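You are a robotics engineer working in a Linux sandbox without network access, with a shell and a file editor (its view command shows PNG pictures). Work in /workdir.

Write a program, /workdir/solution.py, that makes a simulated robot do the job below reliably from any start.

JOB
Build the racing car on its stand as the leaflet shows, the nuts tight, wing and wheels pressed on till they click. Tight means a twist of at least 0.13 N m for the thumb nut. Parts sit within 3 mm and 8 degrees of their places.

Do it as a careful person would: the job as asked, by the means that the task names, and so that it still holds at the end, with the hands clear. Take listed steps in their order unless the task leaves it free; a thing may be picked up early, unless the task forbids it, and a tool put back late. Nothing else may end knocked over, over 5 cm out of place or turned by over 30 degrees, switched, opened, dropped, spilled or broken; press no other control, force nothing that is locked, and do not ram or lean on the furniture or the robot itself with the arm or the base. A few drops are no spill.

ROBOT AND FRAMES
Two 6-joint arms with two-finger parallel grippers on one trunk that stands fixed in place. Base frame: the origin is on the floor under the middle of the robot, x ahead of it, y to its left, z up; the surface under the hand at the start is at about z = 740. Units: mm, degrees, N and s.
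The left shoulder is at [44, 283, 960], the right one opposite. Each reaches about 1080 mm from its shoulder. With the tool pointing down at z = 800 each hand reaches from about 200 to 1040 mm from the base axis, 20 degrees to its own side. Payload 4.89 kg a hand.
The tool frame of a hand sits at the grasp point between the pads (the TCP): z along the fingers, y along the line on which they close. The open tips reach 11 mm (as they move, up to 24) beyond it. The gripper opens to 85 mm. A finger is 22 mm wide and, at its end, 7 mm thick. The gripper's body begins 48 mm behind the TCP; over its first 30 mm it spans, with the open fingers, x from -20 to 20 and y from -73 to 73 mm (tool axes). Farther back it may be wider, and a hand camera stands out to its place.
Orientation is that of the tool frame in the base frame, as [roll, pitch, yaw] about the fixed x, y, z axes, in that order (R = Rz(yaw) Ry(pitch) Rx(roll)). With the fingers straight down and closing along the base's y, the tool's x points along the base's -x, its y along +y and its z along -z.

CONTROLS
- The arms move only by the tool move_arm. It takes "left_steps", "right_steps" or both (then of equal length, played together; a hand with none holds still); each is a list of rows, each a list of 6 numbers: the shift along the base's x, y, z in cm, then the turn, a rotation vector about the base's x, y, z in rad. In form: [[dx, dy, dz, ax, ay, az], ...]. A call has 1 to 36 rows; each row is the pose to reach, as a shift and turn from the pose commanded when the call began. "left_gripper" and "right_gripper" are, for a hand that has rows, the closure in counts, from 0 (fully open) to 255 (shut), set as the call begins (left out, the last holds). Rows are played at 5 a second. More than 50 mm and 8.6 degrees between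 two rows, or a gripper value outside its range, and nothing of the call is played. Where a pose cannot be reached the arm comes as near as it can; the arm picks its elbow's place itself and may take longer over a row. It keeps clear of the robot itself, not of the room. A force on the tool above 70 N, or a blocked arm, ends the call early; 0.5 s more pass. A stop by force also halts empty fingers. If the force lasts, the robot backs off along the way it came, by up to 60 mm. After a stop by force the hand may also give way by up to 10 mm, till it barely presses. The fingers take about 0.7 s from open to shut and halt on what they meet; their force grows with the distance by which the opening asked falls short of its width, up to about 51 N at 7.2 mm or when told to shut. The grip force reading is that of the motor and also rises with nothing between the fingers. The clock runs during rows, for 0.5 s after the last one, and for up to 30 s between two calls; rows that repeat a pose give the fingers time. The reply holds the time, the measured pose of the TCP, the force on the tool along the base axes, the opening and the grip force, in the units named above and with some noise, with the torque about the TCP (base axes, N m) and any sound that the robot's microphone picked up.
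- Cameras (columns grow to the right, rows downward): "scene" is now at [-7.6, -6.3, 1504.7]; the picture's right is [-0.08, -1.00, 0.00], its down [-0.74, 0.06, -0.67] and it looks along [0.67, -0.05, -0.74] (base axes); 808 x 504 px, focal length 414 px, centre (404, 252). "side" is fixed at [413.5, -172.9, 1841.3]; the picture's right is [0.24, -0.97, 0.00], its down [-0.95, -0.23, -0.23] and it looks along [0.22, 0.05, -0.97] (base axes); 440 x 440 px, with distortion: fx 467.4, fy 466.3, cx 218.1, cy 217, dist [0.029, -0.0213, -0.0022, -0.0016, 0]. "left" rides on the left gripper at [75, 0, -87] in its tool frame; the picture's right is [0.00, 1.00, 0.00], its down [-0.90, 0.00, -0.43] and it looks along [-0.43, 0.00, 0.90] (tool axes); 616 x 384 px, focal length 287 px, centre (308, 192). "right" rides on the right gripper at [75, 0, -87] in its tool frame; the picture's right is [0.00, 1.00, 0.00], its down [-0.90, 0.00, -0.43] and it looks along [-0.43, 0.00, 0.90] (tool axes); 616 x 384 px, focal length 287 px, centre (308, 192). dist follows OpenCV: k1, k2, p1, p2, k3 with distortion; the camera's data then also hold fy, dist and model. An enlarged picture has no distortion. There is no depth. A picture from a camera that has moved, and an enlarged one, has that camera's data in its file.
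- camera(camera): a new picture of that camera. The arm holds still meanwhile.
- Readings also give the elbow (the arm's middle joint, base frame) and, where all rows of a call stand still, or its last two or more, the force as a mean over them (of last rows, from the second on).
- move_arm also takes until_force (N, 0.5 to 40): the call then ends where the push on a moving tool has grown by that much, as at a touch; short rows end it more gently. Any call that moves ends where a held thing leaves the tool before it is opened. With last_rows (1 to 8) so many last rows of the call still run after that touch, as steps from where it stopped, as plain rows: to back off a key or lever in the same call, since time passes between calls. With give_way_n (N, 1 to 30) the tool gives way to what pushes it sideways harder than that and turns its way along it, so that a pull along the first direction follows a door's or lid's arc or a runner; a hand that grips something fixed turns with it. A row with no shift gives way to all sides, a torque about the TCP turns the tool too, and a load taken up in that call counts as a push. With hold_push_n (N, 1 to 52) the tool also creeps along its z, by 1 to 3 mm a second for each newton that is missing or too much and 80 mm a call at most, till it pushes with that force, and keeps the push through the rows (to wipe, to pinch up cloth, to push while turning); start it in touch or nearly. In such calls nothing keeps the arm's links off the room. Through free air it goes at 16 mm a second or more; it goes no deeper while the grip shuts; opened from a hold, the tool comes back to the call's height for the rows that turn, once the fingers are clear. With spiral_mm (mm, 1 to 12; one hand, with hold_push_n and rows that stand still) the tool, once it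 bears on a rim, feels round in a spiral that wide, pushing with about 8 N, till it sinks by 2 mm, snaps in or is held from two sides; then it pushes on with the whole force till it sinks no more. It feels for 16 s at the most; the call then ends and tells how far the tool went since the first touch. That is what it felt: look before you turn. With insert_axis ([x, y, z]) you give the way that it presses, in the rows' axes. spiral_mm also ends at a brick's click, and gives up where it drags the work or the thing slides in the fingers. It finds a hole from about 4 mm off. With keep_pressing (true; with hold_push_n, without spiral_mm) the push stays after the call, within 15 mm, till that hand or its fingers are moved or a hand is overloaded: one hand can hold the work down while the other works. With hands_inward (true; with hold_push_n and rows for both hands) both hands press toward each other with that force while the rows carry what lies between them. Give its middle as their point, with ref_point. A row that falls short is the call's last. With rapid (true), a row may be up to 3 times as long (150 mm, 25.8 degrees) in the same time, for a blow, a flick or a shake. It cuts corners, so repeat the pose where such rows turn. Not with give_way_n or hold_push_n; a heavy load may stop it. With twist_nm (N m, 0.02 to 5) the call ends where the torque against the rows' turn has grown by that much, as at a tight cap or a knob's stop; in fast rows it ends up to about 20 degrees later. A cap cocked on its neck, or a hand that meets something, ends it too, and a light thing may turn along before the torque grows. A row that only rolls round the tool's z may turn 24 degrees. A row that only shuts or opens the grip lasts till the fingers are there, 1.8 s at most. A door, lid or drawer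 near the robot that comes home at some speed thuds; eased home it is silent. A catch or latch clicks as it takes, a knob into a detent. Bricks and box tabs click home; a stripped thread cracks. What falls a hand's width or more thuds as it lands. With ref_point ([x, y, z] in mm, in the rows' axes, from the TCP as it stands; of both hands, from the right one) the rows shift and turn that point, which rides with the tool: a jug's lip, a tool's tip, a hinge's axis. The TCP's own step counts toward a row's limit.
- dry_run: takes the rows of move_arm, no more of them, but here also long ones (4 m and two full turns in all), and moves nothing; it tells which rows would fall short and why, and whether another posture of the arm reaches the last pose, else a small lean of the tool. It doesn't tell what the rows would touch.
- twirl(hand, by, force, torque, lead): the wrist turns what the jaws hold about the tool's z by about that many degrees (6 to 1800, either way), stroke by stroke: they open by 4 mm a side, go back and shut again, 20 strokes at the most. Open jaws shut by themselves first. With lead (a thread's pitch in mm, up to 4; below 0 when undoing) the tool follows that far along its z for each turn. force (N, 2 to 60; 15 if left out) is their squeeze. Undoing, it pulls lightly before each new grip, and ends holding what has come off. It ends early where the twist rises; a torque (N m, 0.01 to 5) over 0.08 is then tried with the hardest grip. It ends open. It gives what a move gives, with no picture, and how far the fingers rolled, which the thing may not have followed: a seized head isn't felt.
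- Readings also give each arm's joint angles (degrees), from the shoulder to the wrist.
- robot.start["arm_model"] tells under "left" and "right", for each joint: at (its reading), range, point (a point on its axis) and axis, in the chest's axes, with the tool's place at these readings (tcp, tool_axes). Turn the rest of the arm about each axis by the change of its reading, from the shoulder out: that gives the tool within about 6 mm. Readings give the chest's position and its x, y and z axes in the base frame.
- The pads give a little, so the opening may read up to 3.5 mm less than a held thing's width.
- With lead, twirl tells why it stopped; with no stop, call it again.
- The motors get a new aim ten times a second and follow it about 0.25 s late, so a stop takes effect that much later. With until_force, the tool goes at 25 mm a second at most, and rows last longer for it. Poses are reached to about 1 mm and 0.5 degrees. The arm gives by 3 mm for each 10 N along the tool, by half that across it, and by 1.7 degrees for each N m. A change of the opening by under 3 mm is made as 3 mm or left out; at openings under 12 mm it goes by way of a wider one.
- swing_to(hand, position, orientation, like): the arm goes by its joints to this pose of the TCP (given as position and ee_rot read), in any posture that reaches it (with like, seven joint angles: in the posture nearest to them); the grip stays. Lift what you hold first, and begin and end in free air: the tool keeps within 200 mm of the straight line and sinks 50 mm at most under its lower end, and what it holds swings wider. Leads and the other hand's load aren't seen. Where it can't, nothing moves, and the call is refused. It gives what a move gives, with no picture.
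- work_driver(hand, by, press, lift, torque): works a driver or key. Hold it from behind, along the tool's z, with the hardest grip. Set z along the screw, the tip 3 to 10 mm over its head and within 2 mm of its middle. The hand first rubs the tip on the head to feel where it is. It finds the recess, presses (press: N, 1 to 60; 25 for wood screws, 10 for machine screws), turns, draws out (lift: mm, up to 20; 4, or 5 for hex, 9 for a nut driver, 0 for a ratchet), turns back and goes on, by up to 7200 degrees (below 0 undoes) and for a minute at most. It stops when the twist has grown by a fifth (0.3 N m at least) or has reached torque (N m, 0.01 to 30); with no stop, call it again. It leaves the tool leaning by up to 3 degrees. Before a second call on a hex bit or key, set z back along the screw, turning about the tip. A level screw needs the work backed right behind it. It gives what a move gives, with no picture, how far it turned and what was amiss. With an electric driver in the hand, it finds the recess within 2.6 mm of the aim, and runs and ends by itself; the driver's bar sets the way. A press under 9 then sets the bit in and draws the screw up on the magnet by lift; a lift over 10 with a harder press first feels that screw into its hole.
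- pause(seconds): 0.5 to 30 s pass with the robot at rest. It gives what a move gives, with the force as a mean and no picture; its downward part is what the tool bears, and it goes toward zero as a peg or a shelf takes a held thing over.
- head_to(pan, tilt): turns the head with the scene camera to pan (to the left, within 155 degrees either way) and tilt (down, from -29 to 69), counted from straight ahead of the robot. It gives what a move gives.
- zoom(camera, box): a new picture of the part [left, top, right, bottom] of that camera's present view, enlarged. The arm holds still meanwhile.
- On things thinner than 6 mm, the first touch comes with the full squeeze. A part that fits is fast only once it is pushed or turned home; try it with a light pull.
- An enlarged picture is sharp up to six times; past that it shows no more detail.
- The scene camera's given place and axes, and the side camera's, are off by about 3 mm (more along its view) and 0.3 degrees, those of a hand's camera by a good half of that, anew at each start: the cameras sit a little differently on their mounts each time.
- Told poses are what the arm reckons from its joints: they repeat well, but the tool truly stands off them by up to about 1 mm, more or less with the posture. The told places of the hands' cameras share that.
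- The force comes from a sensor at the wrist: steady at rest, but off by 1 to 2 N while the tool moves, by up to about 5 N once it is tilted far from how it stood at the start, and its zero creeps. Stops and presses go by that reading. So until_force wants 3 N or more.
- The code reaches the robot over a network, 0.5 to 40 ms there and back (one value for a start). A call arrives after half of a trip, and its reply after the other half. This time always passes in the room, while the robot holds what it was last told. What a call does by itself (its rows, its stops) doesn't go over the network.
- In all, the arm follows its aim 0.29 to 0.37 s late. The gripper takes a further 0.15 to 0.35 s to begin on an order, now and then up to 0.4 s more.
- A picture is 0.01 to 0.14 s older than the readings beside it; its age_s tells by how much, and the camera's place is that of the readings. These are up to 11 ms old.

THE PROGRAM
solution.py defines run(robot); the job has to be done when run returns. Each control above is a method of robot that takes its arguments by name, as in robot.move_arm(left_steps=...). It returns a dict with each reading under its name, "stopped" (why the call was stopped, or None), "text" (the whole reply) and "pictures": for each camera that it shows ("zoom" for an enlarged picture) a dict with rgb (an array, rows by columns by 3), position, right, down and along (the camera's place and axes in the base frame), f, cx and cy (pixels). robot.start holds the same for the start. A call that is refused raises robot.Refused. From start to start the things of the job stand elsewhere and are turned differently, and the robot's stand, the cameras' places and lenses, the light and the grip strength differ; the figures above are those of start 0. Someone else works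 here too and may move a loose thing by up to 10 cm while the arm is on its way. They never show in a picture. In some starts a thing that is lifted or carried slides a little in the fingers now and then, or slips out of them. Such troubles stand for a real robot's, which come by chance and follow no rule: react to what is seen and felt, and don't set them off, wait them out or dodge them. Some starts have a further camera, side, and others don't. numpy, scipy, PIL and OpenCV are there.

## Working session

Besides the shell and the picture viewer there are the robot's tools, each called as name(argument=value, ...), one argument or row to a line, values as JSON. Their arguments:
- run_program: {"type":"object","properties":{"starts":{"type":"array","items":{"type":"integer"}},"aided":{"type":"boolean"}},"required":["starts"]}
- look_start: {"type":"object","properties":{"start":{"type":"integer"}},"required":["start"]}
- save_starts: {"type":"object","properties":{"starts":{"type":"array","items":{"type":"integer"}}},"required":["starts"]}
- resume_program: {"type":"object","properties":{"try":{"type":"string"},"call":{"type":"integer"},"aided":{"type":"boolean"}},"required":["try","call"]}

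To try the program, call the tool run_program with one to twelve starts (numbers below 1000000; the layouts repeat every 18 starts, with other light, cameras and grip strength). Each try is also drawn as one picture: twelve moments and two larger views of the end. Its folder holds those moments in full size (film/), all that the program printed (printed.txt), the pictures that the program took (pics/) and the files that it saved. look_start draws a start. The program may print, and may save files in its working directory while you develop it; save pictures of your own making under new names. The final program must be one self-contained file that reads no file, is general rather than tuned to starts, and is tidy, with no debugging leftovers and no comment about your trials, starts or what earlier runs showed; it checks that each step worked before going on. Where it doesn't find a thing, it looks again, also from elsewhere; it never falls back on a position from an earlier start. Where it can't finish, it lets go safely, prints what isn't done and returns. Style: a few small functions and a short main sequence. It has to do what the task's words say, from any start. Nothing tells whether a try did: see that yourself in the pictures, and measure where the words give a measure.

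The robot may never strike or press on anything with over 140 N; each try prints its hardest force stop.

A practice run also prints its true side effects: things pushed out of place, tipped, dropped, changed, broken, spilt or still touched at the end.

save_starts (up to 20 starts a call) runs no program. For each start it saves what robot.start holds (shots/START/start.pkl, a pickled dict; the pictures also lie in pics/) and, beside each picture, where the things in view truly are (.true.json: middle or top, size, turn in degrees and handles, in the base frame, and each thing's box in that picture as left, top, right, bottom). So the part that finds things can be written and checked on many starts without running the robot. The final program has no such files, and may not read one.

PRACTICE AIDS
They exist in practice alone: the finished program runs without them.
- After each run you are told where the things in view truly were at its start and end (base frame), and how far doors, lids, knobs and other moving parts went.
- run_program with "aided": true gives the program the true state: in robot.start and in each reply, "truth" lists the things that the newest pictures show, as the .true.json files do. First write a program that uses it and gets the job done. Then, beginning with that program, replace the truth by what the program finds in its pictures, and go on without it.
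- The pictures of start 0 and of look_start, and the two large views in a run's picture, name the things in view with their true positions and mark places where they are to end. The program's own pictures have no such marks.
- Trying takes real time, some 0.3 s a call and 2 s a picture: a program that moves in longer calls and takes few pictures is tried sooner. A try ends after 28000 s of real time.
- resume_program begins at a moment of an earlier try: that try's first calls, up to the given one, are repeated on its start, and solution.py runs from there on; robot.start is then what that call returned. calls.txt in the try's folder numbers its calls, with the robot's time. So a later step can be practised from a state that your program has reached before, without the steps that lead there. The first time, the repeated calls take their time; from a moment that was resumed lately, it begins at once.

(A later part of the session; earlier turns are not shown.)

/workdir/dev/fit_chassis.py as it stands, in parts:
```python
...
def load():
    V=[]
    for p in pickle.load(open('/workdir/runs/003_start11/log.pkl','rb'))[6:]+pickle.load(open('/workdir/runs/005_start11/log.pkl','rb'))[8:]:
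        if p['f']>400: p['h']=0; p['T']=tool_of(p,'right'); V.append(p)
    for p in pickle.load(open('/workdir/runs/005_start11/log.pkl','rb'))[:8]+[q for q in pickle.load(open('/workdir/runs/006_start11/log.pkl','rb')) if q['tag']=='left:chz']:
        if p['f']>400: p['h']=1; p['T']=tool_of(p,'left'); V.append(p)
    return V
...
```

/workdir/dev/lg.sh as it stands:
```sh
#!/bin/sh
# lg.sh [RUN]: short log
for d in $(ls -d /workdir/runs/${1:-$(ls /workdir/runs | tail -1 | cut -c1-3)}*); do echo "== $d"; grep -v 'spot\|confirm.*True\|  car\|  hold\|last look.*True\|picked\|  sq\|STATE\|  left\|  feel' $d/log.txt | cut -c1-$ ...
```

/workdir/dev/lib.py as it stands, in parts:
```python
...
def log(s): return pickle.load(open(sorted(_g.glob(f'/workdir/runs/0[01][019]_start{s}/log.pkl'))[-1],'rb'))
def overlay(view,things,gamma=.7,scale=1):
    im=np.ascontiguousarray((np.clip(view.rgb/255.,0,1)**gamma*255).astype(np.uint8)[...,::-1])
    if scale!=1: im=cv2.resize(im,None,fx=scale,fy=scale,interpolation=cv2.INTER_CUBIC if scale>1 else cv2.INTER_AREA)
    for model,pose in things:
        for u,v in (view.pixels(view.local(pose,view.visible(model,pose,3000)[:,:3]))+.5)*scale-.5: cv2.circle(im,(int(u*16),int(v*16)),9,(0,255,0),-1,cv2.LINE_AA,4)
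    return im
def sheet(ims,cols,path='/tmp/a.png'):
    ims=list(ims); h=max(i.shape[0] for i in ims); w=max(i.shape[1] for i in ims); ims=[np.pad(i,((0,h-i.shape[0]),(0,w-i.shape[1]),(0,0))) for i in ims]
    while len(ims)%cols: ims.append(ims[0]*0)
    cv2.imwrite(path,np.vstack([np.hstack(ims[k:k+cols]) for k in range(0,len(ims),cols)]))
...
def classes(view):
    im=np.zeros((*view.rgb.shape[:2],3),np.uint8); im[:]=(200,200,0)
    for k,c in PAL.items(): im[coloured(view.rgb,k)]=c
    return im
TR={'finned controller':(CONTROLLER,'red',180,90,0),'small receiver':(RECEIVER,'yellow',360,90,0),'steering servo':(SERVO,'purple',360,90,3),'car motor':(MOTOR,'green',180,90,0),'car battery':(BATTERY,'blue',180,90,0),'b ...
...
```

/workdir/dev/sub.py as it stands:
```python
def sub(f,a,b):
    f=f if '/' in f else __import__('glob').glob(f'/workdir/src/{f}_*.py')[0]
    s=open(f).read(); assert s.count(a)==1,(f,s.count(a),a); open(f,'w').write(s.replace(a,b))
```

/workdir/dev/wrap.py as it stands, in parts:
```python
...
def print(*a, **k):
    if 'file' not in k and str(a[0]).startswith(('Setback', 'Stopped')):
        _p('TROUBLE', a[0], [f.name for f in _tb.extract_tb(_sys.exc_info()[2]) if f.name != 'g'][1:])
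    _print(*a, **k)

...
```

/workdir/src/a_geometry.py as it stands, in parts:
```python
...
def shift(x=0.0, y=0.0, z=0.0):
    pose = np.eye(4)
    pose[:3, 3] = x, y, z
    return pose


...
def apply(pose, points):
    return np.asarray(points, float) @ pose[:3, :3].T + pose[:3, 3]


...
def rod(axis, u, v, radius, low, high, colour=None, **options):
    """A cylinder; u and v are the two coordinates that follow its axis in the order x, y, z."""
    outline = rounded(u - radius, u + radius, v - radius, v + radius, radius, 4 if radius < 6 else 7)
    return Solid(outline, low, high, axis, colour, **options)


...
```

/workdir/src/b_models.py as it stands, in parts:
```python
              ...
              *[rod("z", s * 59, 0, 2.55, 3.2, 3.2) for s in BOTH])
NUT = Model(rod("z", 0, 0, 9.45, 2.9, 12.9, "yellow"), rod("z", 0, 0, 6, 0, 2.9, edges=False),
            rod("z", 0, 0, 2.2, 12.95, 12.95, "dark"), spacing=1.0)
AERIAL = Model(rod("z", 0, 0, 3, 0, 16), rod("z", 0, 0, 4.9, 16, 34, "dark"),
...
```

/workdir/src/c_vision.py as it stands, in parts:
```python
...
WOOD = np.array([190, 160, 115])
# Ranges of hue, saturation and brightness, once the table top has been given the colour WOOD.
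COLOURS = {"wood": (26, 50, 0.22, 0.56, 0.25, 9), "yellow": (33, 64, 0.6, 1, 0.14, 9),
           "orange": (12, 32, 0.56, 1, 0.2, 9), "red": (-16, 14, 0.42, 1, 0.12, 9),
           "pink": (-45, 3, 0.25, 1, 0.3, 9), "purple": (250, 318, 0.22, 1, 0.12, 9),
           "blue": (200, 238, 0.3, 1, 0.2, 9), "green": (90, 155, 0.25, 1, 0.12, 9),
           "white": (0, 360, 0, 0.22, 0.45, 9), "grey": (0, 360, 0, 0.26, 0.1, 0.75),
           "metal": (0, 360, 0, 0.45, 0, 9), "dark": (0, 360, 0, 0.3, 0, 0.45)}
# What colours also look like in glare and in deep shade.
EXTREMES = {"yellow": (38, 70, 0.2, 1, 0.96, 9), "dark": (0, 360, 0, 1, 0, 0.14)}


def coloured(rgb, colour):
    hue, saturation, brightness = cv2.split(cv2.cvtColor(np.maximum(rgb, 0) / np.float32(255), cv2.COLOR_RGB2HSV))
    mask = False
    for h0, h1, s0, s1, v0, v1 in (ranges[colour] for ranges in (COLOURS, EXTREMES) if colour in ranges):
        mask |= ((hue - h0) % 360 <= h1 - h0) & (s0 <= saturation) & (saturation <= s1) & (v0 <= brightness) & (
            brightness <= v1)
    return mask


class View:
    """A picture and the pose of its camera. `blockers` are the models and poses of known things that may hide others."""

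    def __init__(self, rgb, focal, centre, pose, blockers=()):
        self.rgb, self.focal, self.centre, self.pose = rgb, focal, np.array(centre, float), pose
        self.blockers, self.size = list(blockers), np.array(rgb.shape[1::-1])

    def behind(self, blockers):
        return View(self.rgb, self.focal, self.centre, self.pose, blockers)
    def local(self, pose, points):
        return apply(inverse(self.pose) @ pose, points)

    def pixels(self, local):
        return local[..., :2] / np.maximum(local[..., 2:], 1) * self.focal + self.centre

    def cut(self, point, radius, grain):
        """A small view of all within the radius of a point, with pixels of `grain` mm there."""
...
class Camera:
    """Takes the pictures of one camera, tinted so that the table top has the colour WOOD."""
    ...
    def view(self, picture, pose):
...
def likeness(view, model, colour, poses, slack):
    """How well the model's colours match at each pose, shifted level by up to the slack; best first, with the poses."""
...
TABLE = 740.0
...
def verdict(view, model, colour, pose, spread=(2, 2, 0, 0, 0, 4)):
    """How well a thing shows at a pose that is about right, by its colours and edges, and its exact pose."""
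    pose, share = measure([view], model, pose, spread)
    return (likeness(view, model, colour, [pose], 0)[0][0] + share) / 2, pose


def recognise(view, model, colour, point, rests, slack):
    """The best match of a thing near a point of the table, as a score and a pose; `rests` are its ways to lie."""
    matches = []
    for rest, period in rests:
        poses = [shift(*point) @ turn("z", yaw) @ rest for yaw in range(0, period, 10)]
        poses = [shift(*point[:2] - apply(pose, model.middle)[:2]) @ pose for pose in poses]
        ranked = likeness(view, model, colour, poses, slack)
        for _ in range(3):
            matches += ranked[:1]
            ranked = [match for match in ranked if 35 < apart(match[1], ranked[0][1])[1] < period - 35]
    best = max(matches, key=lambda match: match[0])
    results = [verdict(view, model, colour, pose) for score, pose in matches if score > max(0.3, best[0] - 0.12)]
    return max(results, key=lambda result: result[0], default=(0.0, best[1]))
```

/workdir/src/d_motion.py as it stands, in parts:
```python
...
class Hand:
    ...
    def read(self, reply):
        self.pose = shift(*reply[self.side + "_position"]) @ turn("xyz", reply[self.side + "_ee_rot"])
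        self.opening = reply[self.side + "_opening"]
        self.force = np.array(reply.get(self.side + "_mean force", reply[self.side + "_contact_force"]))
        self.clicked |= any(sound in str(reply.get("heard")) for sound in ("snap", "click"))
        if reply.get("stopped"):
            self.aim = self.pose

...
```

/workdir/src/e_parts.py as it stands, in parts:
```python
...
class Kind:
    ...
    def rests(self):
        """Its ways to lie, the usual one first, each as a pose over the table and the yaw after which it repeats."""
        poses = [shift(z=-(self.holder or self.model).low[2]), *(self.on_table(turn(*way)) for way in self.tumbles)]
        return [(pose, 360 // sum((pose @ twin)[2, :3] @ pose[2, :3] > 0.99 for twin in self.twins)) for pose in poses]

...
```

```bash
cd /workdir/dev; cat > t_rec.py <<'E'
"""regression test of recognise on the logged close views: t_rec.py collect | t_rec.py [kind names]"""
from lib import *
import glob
K=dict(zip(TR,(controller,receiver,servo,motor,battery,strap,nut,aerial,wing,bumper,wheel)))
def unpack(p): return dict(p,rgb=cv2.imdecode(np.frombuffer(p['rgb'],np.uint8),1))
def told(p):
    pose=shift(*p['position']); pose[:3,:3]=Rotation.from_matrix(np.c_[p['right'],p['down'],p['along']]).as_matrix(); return pose
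def cameras(L):
    class R: start=dict(pictures={k:unpack(p) for k,p in L[0][2]['pictures'].items()})
    return {k:Camera(R,k) for k in R.start['pictures']}
if sys.argv[1:2]==['collect']:
    try: out=pickle.load(open('/workdir/dev/rec.pkl','rb'))
    except FileNotFoundError: out=[]
    for f in sorted(sum([glob.glob(f'/workdir/runs/{r}*/log.pkl') for r in sys.argv[2:]],[])):
        L=pickle.load(open(f,'rb')); first={}; seen=set(); run=f.split('/')[-2]
        out=[o for o in out if o['run']!=run]
        for n,(name,a,r) in enumerate(L):
            if name not in('zoom','camera') or not r['pictures'] or a['camera']=='scene': continue
            p=list(r['pictures'].values())[0]; first.setdefault(a['camera'],p)
            v=View(np.zeros((384,616,3)),p['f'],(p['cx']-.5,p['cy']-.5),told(p))
            for t in r.get('truth') or []:
                if t['name'] in K and name=='zoom' and t['foot_top_z'][0]<752:
                    loc=v.local(np.eye(4),np.array(t['centre'])); key=(t['name'],tuple(np.round(np.array(t['centre'])/8)),a['camera'])
                    if np.abs(v.pixels(loc)-v.size/2).max()<25 and loc[2]>185 and key not in seen:
                        seen.add(key); out.append(dict(run=run,n=n,p=p,first=first[a['camera']],t=t,cam=a['camera']))
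    pickle.dump(out,open('/workdir/dev/rec.pkl','wb')); print(len(out)); sys.exit()
def view_of(o):
    c=Camera.__new__(Camera); c.gains=None; c.view(unpack(o['first']),np.eye(4)); return c.view(unpack(o['p']),told(o['p']))
if __name__=='__main__':
    D=pickle.load(open('/workdir/dev/rec.pkl','rb'))
    for name,kind in K.items():
        if sys.argv[1:] and not any(a in name for a in sys.argv[1:]): continue
        out=[]
        for o in D:
            if o['t']['name']!=name: continue
            v=view_of(o); c=np.array(o['t']['centre'])
            res=[recognise(v,kind.model,kind.colour,(*c[:2],TABLE),[r],30) for r in kind.rests]
            sc=[r[0] for r in res]; err=np.linalg.norm(apply(res[int(np.argmax(sc))][1],kind.model.middle)-c)
            out.append((sc[0],f"{o['run'][:3]}/{o['run'][9:]}:{o['n']} {sc[0]:.2f}|{max(sc[1:]):.2f}"+(f' err{err:.0f}' if err>5 else '')+(f" tilt{o['t']['tilt']}" if o['t']['tilt'] not in(0,1,5,90*(kind is wheel)) else ''),max(sc[1:])-sc[0]))
        out.sort(); print(name,len(out),'median',round(out[len(out)//2][0],2),'low:',', '.join(x[1] for x in out[:5]),'\n    closest:',', '.join(x[1] for x in sorted(out,key=lambda x:-x[2])[:4]),flush=True)
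E
export OMP_NUM_THREADS=1; python3 t_rec.py collect 013 014 016 025; time python3 t_rec.py
```

```text
139
finned controller 10 median 0.72 low: 025/31:65 0.66|0.42, 025/18:61 0.66|0.31, 025/25:61 0.67|0.40, 025/31:104 0.70|0.34, 014/3:61 0.71|0.31 
    closest: 025/31:65 0.66|0.42, 025/25:61 0.67|0.40, 014/9:49 0.72|0.44, 016/9:49 0.72|0.43
small receiver 8 median 0.69 low: 014/9:52 0.65|0.50, 016/9:52 0.65|0.51, 014/3:55 0.68|0.56, 013/3:52 0.69|0.56, 016/3:55 0.69|0.57 
    closest: 025/31:43 0.74|0.65, 014/3:55 0.68|0.56, 025/25:49 0.74|0.62, 016/3:55 0.69|0.57
steering servo 10 median 0.68 low: 013/3:207 0.27|0.60 tilt90, 016/3:52 0.64|0.41, 014/3:52 0.64|0.40, 013/3:49 0.65|0.41, 025/25:55 0.66|0.39 
    closest: 013/3:207 0.27|0.60 tilt90, 025/31:55 0.74|0.64, 016/3:52 0.64|0.41, 014/3:52 0.64|0.40
car motor 8 median 0.77 low: 025/18:139 0.70|0.43, 014/9:64 0.73|0.41, 016/9:64 0.75|0.41, 016/3:46 0.77|0.41, 014/3:46 0.77|0.41 
    closest: 025/18:139 0.70|0.43, 014/9:64 0.73|0.41, 016/9:64 0.75|0.41, 014/3:46 0.77|0.41
car battery 3 median 0.66 low: 025/31:68 0.58|0.43 err6, 025/18:68 0.66|0.58, 025/25:68 0.76|0.44 
    closest: 025/18:68 0.66|0.58, 025/31:68 0.58|0.43 err6, 025/25:68 0.76|0.44
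battery strap 9 median 0.74 low: 025/18:80 0.53|0.47, 013/3:65 0.65|0.60, 014/3:68 0.65|0.61, 016/3:68 0.66|0.64, 025/21:68 0.74|0.79 
    closest: 025/21:68 0.74|0.79, 016/3:68 0.66|0.64, 014/3:68 0.65|0.61, 013/3:65 0.65|0.60
thumb nut 27 median 0.67 low: 013/3:233 0.00|0.00 err6, 013/3:293 0.00|0.00 err7, 014/3:371 0.00|0.00 err6, 025/18:400 0.00|0.00 err10, 025/18:459 0.00|0.00 err11 
    closest: 025/18:327 0.61|0.80, 025/31:311 0.69|0.80, 025/31:531 0.65|0.76, 025/25:52 0.66|0.76
aerial tube 8 median 0.52 low: 016/3:40 0.44|0.35, 014/3:40 0.44|0.33, 013/3:40 0.45|0.36, 025/25:40 0.49|0.32, 025/31:40 0.52|0.36 
    closest: 016/3:40 0.44|0.35, 013/3:40 0.45|0.36, 014/3:40 0.44|0.33, 025/31:40 0.52|0.36
rear wing 8 median 0.74 low: 025/25:46 0.64|0.51, 025/31:46 0.69|0.52, 016/9:58 0.73|0.52, 014/9:58 0.73|0.52, 014/3:43 0.74|0.56 
    closest: 025/25:46 0.64|0.51, 025/31:46 0.69|0.52, 014/3:43 0.74|0.56, 016/3:43 0.74|0.56
front bumper 12 median 0.83 low: 025/25:58 0.48|0.48 err7, 025/25:411 0.78|0.56, 014/9:43 0.79|0.71, 016/9:43 0.79|0.69, 025/31:52 0.82|0.62 
    closest: 025/25:58 0.48|0.48 err7, 014/9:43 0.79|0.71, 016/9:43 0.79|0.69, 025/31:52 0.82|0.62
racing wheel 36 median 0.62 low: 025/31:77 0.56|0.60 err10, 025/31:74 0.57|0.62 err10, 025/18:71 0.58|0.65 err9, 025/18:65 0.59|0.65 err9, 025/31:80 0.60|0.63 err10 
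    closest: 025/18:71 0.58|0.65 err9, 025/31:74 0.57|0.62 err10, 025/18:65 0.59|0.65 err9, 025/31:77 0.56|0.60 err10
real	1m13.617s
user	1m12.969s
sys	0m0.362s
```

```bash
cd /workdir/dev; cat > t_show.py <<'E'
"""t_show.py run/start:n ... -> tiles of the recognition"""
import sys; want=sys.argv[1:]; sys.argv=sys.argv[:1]
from t_rec import *
D=pickle.load(open('/workdir/dev/rec.pkl','rb')); ims=[]
for w in want:
    o=[o for o in D if f"{o['run'][:3]}/{o['run'][9:]}:{o['n']}"==w][0]; kind=K[o['t']['name']]; v=view_of(o); c=np.array(o['t']['centre'])
    sc,pose=recognise(v,kind.model,kind.colour,(*c[:2],TABLE),kind.rests[:1],30)
    p=v.cut(c,kind.model.reach+12,(kind.model.reach+12)*2/260)
    a=overlay(p,[(kind.model,pose)],1); cv2.putText(a,f'{w} {sc:.2f} L{likeness(v,kind.model,kind.colour,[pose],0)[0][0]:.2f}',(2,12),0,.45,(255,0,0),1)
    ims.append(np.hstack([cv2.resize(a,(260,260)),cv2.resize(classes(p),(260,260))]))
    print(w,p.rgb[len(p.rgb)//2+12,len(p.rgb)//2+12])
sheet(ims,3)
E
OMP_NUM_THREADS=1 python3 t_show.py 013/3:233 014/3:371 025/18:400 025/18:158 025/18:80 025/25:58 025/31:68 016/3:40 014/9:52 025/18:61 025/25:46 025/31:77
```

```text
013/3:233 [217.57 214.99 142.49]
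014/3:371 [149.08 131.    71.92]
025/18:400 [224.6  229.79 130.84]
025/18:158 [229.59 213.34 102.24]
025/18:80 [202.52 121.17  74.05]
025/25:58 [115.78 116.73 118.17]
025/31:68 [237.73 243.3  242.27]
016/3:40 [203.33 174.08 126.97]
014/9:52 [192.26 196.88 199.2 ]
025/18:61 [162.26  45.18  37.51]
025/25:46 [261.54 258.32 257.75]
025/31:77 [24.04 22.05 20.04]
```

View /tmp/a.png

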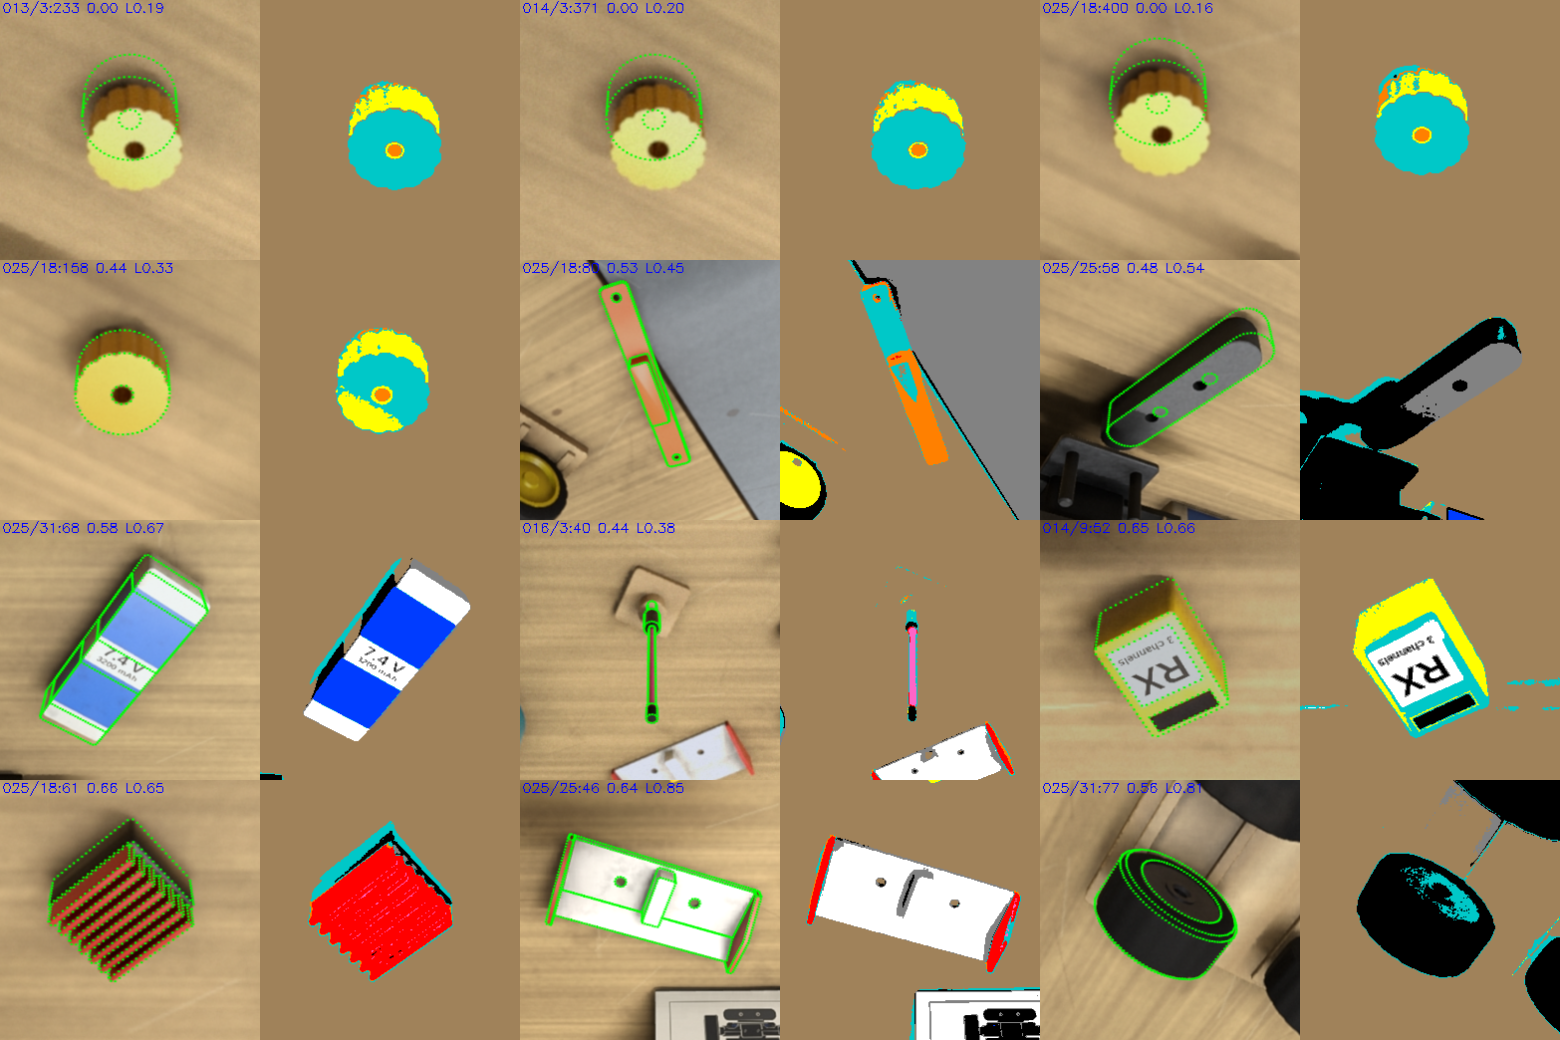

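```bash
cd /workdir/dev; cat > slips.py <<'E'
import pickle,glob,sys,numpy as np
for f in sorted(sum([glob.glob(f'/workdir/runs/{r}*/log.pkl') for r in sys.argv[1:]],[])):
    L=pickle.load(open(f,'rb')); shut={}; picks=0; prev=None; ev=[]
    for n,(name,a,r) in enumerate(L):
        if r.get('t') is None: continue
        for s in('left','right'):
            if a.get(s+'_gripper')==255 and r[s+'_opening']>2: shut[s]=(n,r['t'],r[s+'_position']); picks+=1
            if 'left the tool' in (r.get('stopped') or '') and s+'_steps' in a:
                ev.append(f"  {n} pick#{picks} t-grip {r['t']-shut[s][1]:.1f} calls {n-shut[s][0]} moved {np.round(np.array(r[s+'_position'])-shut[s][2])} call {r['t']-prev['t']:.1f}s rows {len(a[s+'_steps'])} {r.get('heard') or ''}")
        prev=r
    print(f.split('/')[-2],'picks',picks); print('\n'.join(ev)) if ev else None
E
python3 slips.py 012 013 014 015 016 025
```

```text
013_start3 picks 18
  199 pick#6 t-grip 5.5 calls 2 moved [ 24.  63. 105.] call 4.1s rows 36 thud
014_start3 picks 9
014_start9 picks 8
015_start3 picks 11
  152 pick#4 t-grip 1.2 calls 1 moved [ 1. -0. 55.] call 1.2s rows 4 
015_start9 picks 14
016_start3 picks 9
  340 pick#9 t-grip 1.3 calls 1 moved [-0. -0. 55.] call 1.3s rows 4 
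016_start9 picks 28
025_start18 picks 18
025_start21 picks 16
025_start25 picks 16
025_start31 picks 35
  266 pick#9 t-grip 1.1 calls 1 moved [ 0. -0. 55.] call 1.1s rows 4 
  466 pick#19 t-grip 3.9 calls 2 moved [ 21. -57.  30.] call 2.5s rows 10 
```

```bash
cd /workdir/dev; PYTHONPATH=. python3 - <<'E'
from sub import sub
src=open('/workdir/src/c_vision.py').read()
a=src.index('# Ranges of hue'); b=src.index('class View')
new='''# Ranges of hue, saturation and brightness, once the table top has been given the colour WOOD.
# Further ranges are what a colour looks like in glare or in deep shade.
COLOURS = {"wood": [(26, 50, 0.22, 0.56, 0.25, 9)],
           "yellow": [(31, 64, 0.6, 1, 0.14, 9), (47, 75, 0.3, 1, 0.78, 9), (38, 70, 0.2, 1, 0.96, 9)],
           "orange": [(12, 32, 0.56, 1, 0.2, 9), (8, 25, 0.33, 1, 0.6, 9)],
           "red": [(-16, 14, 0.42, 1, 0.12, 9)], "pink": [(-45, 3, 0.25, 1, 0.3, 9)],
           "purple": [(250, 318, 0.22, 1, 0.12, 9)], "green": [(90, 155, 0.25, 1, 0.12, 9)],
           "blue": [(200, 238, 0.3, 1, 0.12, 9), (200, 245, 0.15, 1, 0.8, 9)],
           "white": [(0, 360, 0, 0.22, 0.45, 9)], "grey": [(0, 360, 0, 0.26, 0.1, 0.75)],
           "metal": [(0, 360, 0, 0.45, 0, 9)],
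           "dark": [(0, 360, 0, 0.3, 0, 0.45), (0, 360, 0, 0.42, 0, 0.25), (0, 360, 0, 1, 0, 0.14)]}


def coloured(rgb, colour):
    hue, saturation, value = cv2.split(cv2.cvtColor(np.maximum(rgb, 0) / np.float32(255), cv2.COLOR_RGB2HSV))
    return np.any([((hue - h0) % 360 <= h1 - h0) & (s0 <= saturation) & (saturation <= s1) & (v0 <= value)
                   & (value <= v1) for h0, h1, s0, s1, v0, v1 in COLOURS[colour]], axis=0)


'''
open('/workdir/src/c_vision.py','w').write(src[:a]+new+src[b:])
sub('b','''rod("z", 0, 0, 6, 0, 2.9, edges=False),
            rod("z", 0, 0, 2.2, 12.95, 12.95, "dark"), spacing=1.0)''','''rod("z", 0, 0, 6, 0, 2.9, "yellow"),
            rod("z", 0, 0, 2.2, 12.95, 12.95), rod("z", 0, 0, 2.2, -0.05, -0.05, facing=-1), spacing=1.0)''')
sub('c','''    results = [verdict(view, model, colour, pose) for score, pose in matches if score > max(0.3, best[0] - 0.12)]''','''    results = [verdict(view, model, colour, pose, (3.5, 3.5, 0, 0, 0, 5))
               for score, pose in matches if score > max(0.25, best[0] - 0.12)]''')
E
OMP_NUM_THREADS=1 python3 t_rec.py
```

```text
finned controller 10 median 0.72 low: 025/31:65 0.66|0.43, 025/18:61 0.66|0.27, 025/25:61 0.68|0.39, 025/31:104 0.70|0.34, 014/3:61 0.72|0.34 
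    closest: 025/31:65 0.66|0.43, 014/9:49 0.72|0.44, 025/25:61 0.68|0.39, 016/9:49 0.72|0.43
small receiver 8 median 0.74 low: 014/9:52 0.65|0.50, 016/9:52 0.66|0.51, 025/31:43 0.74|0.65, 014/3:55 0.74|0.64, 025/25:49 0.74|0.62 
    closest: 025/31:43 0.74|0.65, 014/3:55 0.74|0.64, 016/3:55 0.75|0.65, 013/3:52 0.75|0.64
steering servo 10 median 0.68 low: 013/3:207 0.26|0.60 tilt90, 014/3:52 0.64|0.40, 016/3:52 0.64|0.41, 013/3:49 0.65|0.41, 025/25:55 0.66|0.39 
    closest: 013/3:207 0.26|0.60 tilt90, 025/31:55 0.75|0.64, 016/3:52 0.64|0.41, 013/3:49 0.65|0.41
car motor 8 median 0.77 low: 025/18:139 0.70|0.43, 014/9:64 0.73|0.41, 016/9:64 0.75|0.41, 016/3:46 0.77|0.41, 025/31:49 0.77|0.40 
    closest: 025/18:139 0.70|0.43, 014/9:64 0.73|0.41, 016/9:64 0.75|0.41, 016/3:46 0.77|0.41
car battery 3 median 0.69 low: 025/18:68 0.67|0.58, 025/31:68 0.69|0.44, 025/25:68 0.76|0.45 
    closest: 025/18:68 0.67|0.58, 025/31:68 0.69|0.44, 025/25:68 0.76|0.45
battery strap 9 median 0.8 low: 025/18:80 0.72|0.66, 013/3:65 0.76|0.73, 014/3:68 0.76|0.73, 016/3:68 0.76|0.74, 025/21:68 0.80|0.83 
    closest: 025/21:68 0.80|0.83, 016/3:68 0.76|0.74, 014/3:68 0.76|0.73, 013/3:65 0.76|0.73
thumb nut 27 median 0.76 low: 025/18:459 0.65|0.52, 025/18:327 0.69|0.66, 014/3:371 0.70|0.57, 013/3:293 0.71|0.59, 025/18:158 0.72|0.60 
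    closest: 025/18:327 0.69|0.66, 025/25:52 0.73|0.65, 025/31:531 0.73|0.64, 025/25:43 0.76|0.66
aerial tube 8 median 0.53 low: 016/3:40 0.46|0.34, 013/3:40 0.46|0.37, 014/3:40 0.47|0.34, 025/25:40 0.51|0.35, 025/31:40 0.53|0.36 
    closest: 013/3:40 0.46|0.37, 016/3:40 0.46|0.34, 014/3:40 0.47|0.34, 025/25:40 0.51|0.35
rear wing 8 median 0.74 low: 025/25:46 0.64|0.51, 025/31:46 0.69|0.53, 016/9:58 0.73|0.52, 014/9:58 0.73|0.52, 014/3:43 0.74|0.56 
    closest: 025/25:46 0.64|0.51, 025/31:46 0.69|0.53, 014/3:43 0.74|0.56, 016/3:43 0.74|0.56
front bumper 12 median 0.82 low: 025/25:58 0.57|0.48, 025/25:411 0.78|0.52, 014/9:43 0.79|0.71, 016/9:43 0.79|0.71, 025/31:52 0.82|0.62 
    closest: 014/9:43 0.79|0.71, 016/9:43 0.79|0.71, 025/25:58 0.57|0.48, 025/31:52 0.82|0.62
racing wheel 36 median 0.64 low: 025/18:71 0.60|0.66 err9, 025/18:65 0.60|0.66 err9, 025/31:83 0.61|0.63 err10, 025/31:80 0.61|0.64 err10, 025/31:77 0.61|0.66 err10 
    closest: 025/18:71 0.60|0.66 err9, 025/18:65 0.60|0.66 err9, 025/31:77 0.61|0.66 err10, 025/31:74 0.61|0.66 err10
```

```bash
cd /workdir/dev; ./lg.sh 016_start3 | tail -8; grep -n 'aerial' ../runs/016_start3/log.txt | cut -c1-150 | sed -n 3,14p; OMP_NUM_THREADS=1 python3 - <<'E'
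import sys; sys.argv=sys.argv[:1]
from t_rec import *
L=pickle.load(open('/workdir/runs/016_start3/log.pkl','rb')); ims=[]
for n,(name,a,r) in enumerate(L):
    if n>340 and n<400 and name in('zoom','camera'):
        t=[t for t in r.get('truth') or [] if t['name']=='aerial tube']
        p=list(r['pictures'].values())[0]
        if t:
            c=Camera.__new__(Camera); c.gains=None; v=c.view(unpack(p),told(p)); q=v.cut(np.array(t[0]['centre']),75,.6)
            if len(ims)<6: print(n,a,t[0]); ims.append(np.hstack([cv2.resize(overlay(q,[],1),(260,260)),cv2.resize(classes(q),(260,260))]))
sheet(ims,3)
E
```

```text
[380 841s] RECOVER a aerial cannot be found ['fit', 'fetch', 'search']
[388 848s] confirm aerial right False 0.00 [ 565. -296.8 745.8 63.5] moved [0. 0.] true-est [-55.7 26.6 63.8] yaw -103.0 tilt 0
[419 902s] RECOVER a aerial cannot be found ['fit', 'fetch', 'search']
[427 909s] confirm aerial right False 0.00 [ 565.7 -297.2 745.8 63.5] moved [0. 0.] true-est [-56.4 26.9 63.8] yaw -103.0 tilt 0
[458 963s] RECOVER a aerial cannot be found ['fit', 'fetch', 'search']
[466 970s] confirm aerial right False 0.00 [ 565.8 -297.1 745.8 63.6] moved [0. 0.] true-est [-56.5 26.8 63.8] yaw -103.0 tilt 0
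[497 1024s] RECOVER a aerial cannot be found ['fit', 'fetch', 'search']
[498 1027s] END real 1245 cpu 56
125:[333 765s] plan aerial seat ('right', 0, 0, array([ 0.,  0., 95.]), array([685., -76., 784.,  16.])) 1.0s
126:[336 770s] last look aerial True 0.47 [0.3 0.5] true-est [-1.3 -0.3  0. ] yaw -114.0 tilt 0
128:[340 778s] RECOVER the aerial slipped out of the fingers ['fit', 'fetch', 'pick', 'draw_back', 'move', 'follow', 'check_load']
129:[346 782s] spot aerial [[566.0, -297.0, 746.0, 64.0]] 0.6s
130:[349 786s] confirm aerial right False 0.00 [ 565.8 -297.1  745.8   63.6] moved [0. 0.] true-est [-56.5  26.8  63.8] yaw -103.0 tilt 0
131:[349 786s] spot aerial [] 0.6s
132:[352 791s] spot aerial [] 0.0s
133:[356 799s] spot aerial [] 0.2s
134:[360 807s] spot aerial [] 0.0s
135:[364 814s] spot aerial [] 0.0s
136:[368 822s] spot aerial [] 0.0s
137:[372 828s] spot aerial [] 0.0s
343 {'camera': 'scene', 'box': [365, 207, 610, 360]} {'name': 'aerial tube', 'centre': [563.0, -297.0, 808.0], 'size': [10.0, 10.0, 120.0], 'yaw': -103.0, 'tilt': 0, 'foot_top_z': [748.0, 868.0]}
344 {'camera': 'scene', 'box': [176, 217, 434, 378]} {'name': 'aerial tube', 'centre': [563.0, -297.0, 808.0], 'size': [10.0, 10.0, 120.0], 'yaw': -103.0, 'tilt': 0, 'foot_top_z': [748.0, 868.0]}
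345 {'camera': 'scene', 'box': [360, 129, 562, 255]} {'name': 'aerial tube', 'centre': [563.0, -297.0, 808.0], 'size': [10.0, 10.0, 120.0], 'yaw': -103.0, 'tilt': 0, 'foot_top_z': [748.0, 868.0]}
346 {'camera': 'scene', 'box': [212, 138, 414, 264]} {'name': 'aerial tube', 'centre': [563.0, -297.0, 808.0], 'size': [10.0, 10.0, 120.0], 'yaw': -103.0, 'tilt': 0, 'foot_top_z': [748.0, 868.0]}
349 {'camera': 'right', 'box': [140, 75, 477, 285]} {'name': 'aerial tube', 'centre': [563.0, -297.0, 808.0], 'size': [10.0, 10.0, 120.0], 'yaw': -103.0, 'tilt': 0, 'foot_top_z': [748.0, 868.0]}
352 {'camera': 'right'} {'name': 'aerial tube', 'centre': [563.0, -297.0, 808.0], 'size': [10.0, 10.0, 120.0], 'yaw': -103.0, 'tilt': 0, 'foot_top_z': [748.0, 868.0]}
```

View /tmp/a.png

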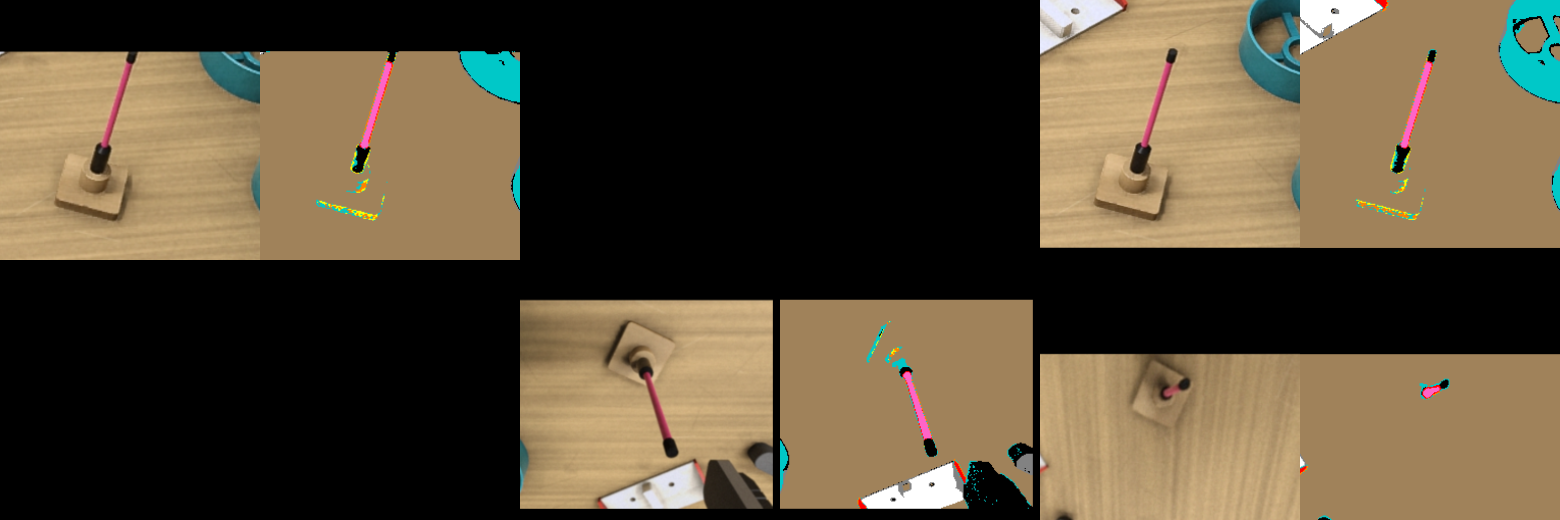

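```bash
cd /workdir/dev; grep -n 'spot thumb\|confirm thumb' ../runs/025_start18/log.txt | head -12 | cut -c1-140; OMP_NUM_THREADS=1 python3 - <<'E'
import sys; sys.argv=sys.argv[:1]
from t_rec import *
L=pickle.load(open('/workdir/runs/025_start18/log.pkl','rb')); ims=[]
for n,(name,a,r) in enumerate(L[:160]):
    t=[t['centre'] for t in r.get('truth') or [] if t['name']=='thumb nut']
    if name in('zoom','camera') and n>110 and a['camera']=='scene':
        p=list(r['pictures'].values())[0]; print(n,a,t); ims.append(cv2.resize(unpack(p)['rgb'][...,::-1],(606,378)))
print({tuple(t['centre']) for _,_,r in L for t in r.get('truth') or [] if t['name']=='thumb nut' and t['centre'][0]>690 and t['centre'][2]<750})
sheet(ims[:4],2)
E
```

```text
11:[37 50s] spot thumb nut [[761.0, -160.0, 740.0, 0.0]] 0.3s
19:[58 93s] confirm thumb nut right True 0.65 [ 760.1 -159.5  740.    -0.3] moved [1.  0.3] true-est [-1.1  0.5 -0.5] yaw 83.0 tilt 0
27:[84 129s] spot thumb nut [] 0.0s
28:[88 137s] spot thumb nut [] 0.0s
29:[92 145s] spot thumb nut [] 0.0s
30:[96 153s] spot thumb nut [] 0.0s
36:[117 186s] spot thumb nut [] 0.2s
49:[158 257s] confirm thumb nut right False 0.45 [617.   10.6 740.   30. ] moved [0. 0.] true-est [-2.  -1.6 -0.5] yaw -168.0 tilt 0
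118:[324 498s] spot thumb nut [[616.0, 9.0, 740.0, 10.0]] 0.2s
119:[327 504s] confirm thumb nut left True 0.77 [616.5   8.9 752.9   1. ] moved [ 12.9 180. ] true-est [-1.5  0.1 -0.5] yaw -168.0 tilt 0
120:[327 504s] spot thumb nut [] 0.1s
121:[331 513s] spot thumb nut [] 0.0s
114 {'camera': 'scene', 'box': [396, 208, 637, 358]} [[803.0, -99.0, 746.0], [759.0, -159.0, 746.0]]
115 {'camera': 'scene', 'box': [220, 215, 461, 366]} [[759.0, -159.0, 746.0]]
116 {'camera': 'scene', 'box': [388, 136, 590, 262]} [[803.0, -99.0, 746.0], [759.0, -159.0, 746.0]]
117 {'camera': 'scene', 'box': [245, 141, 447, 267]} [[803.0, -99.0, 746.0], [759.0, -159.0, 746.0]]
122 {'camera': 'scene'} [[759.0, -159.0, 746.0]]
141 {'camera': 'scene'} [[759.0, -159.0, 746.0]]
{(803.0, -99.0, 746.0), (759.0, -159.0, 746.0), (759.0, -159.0, 747.0)}
```

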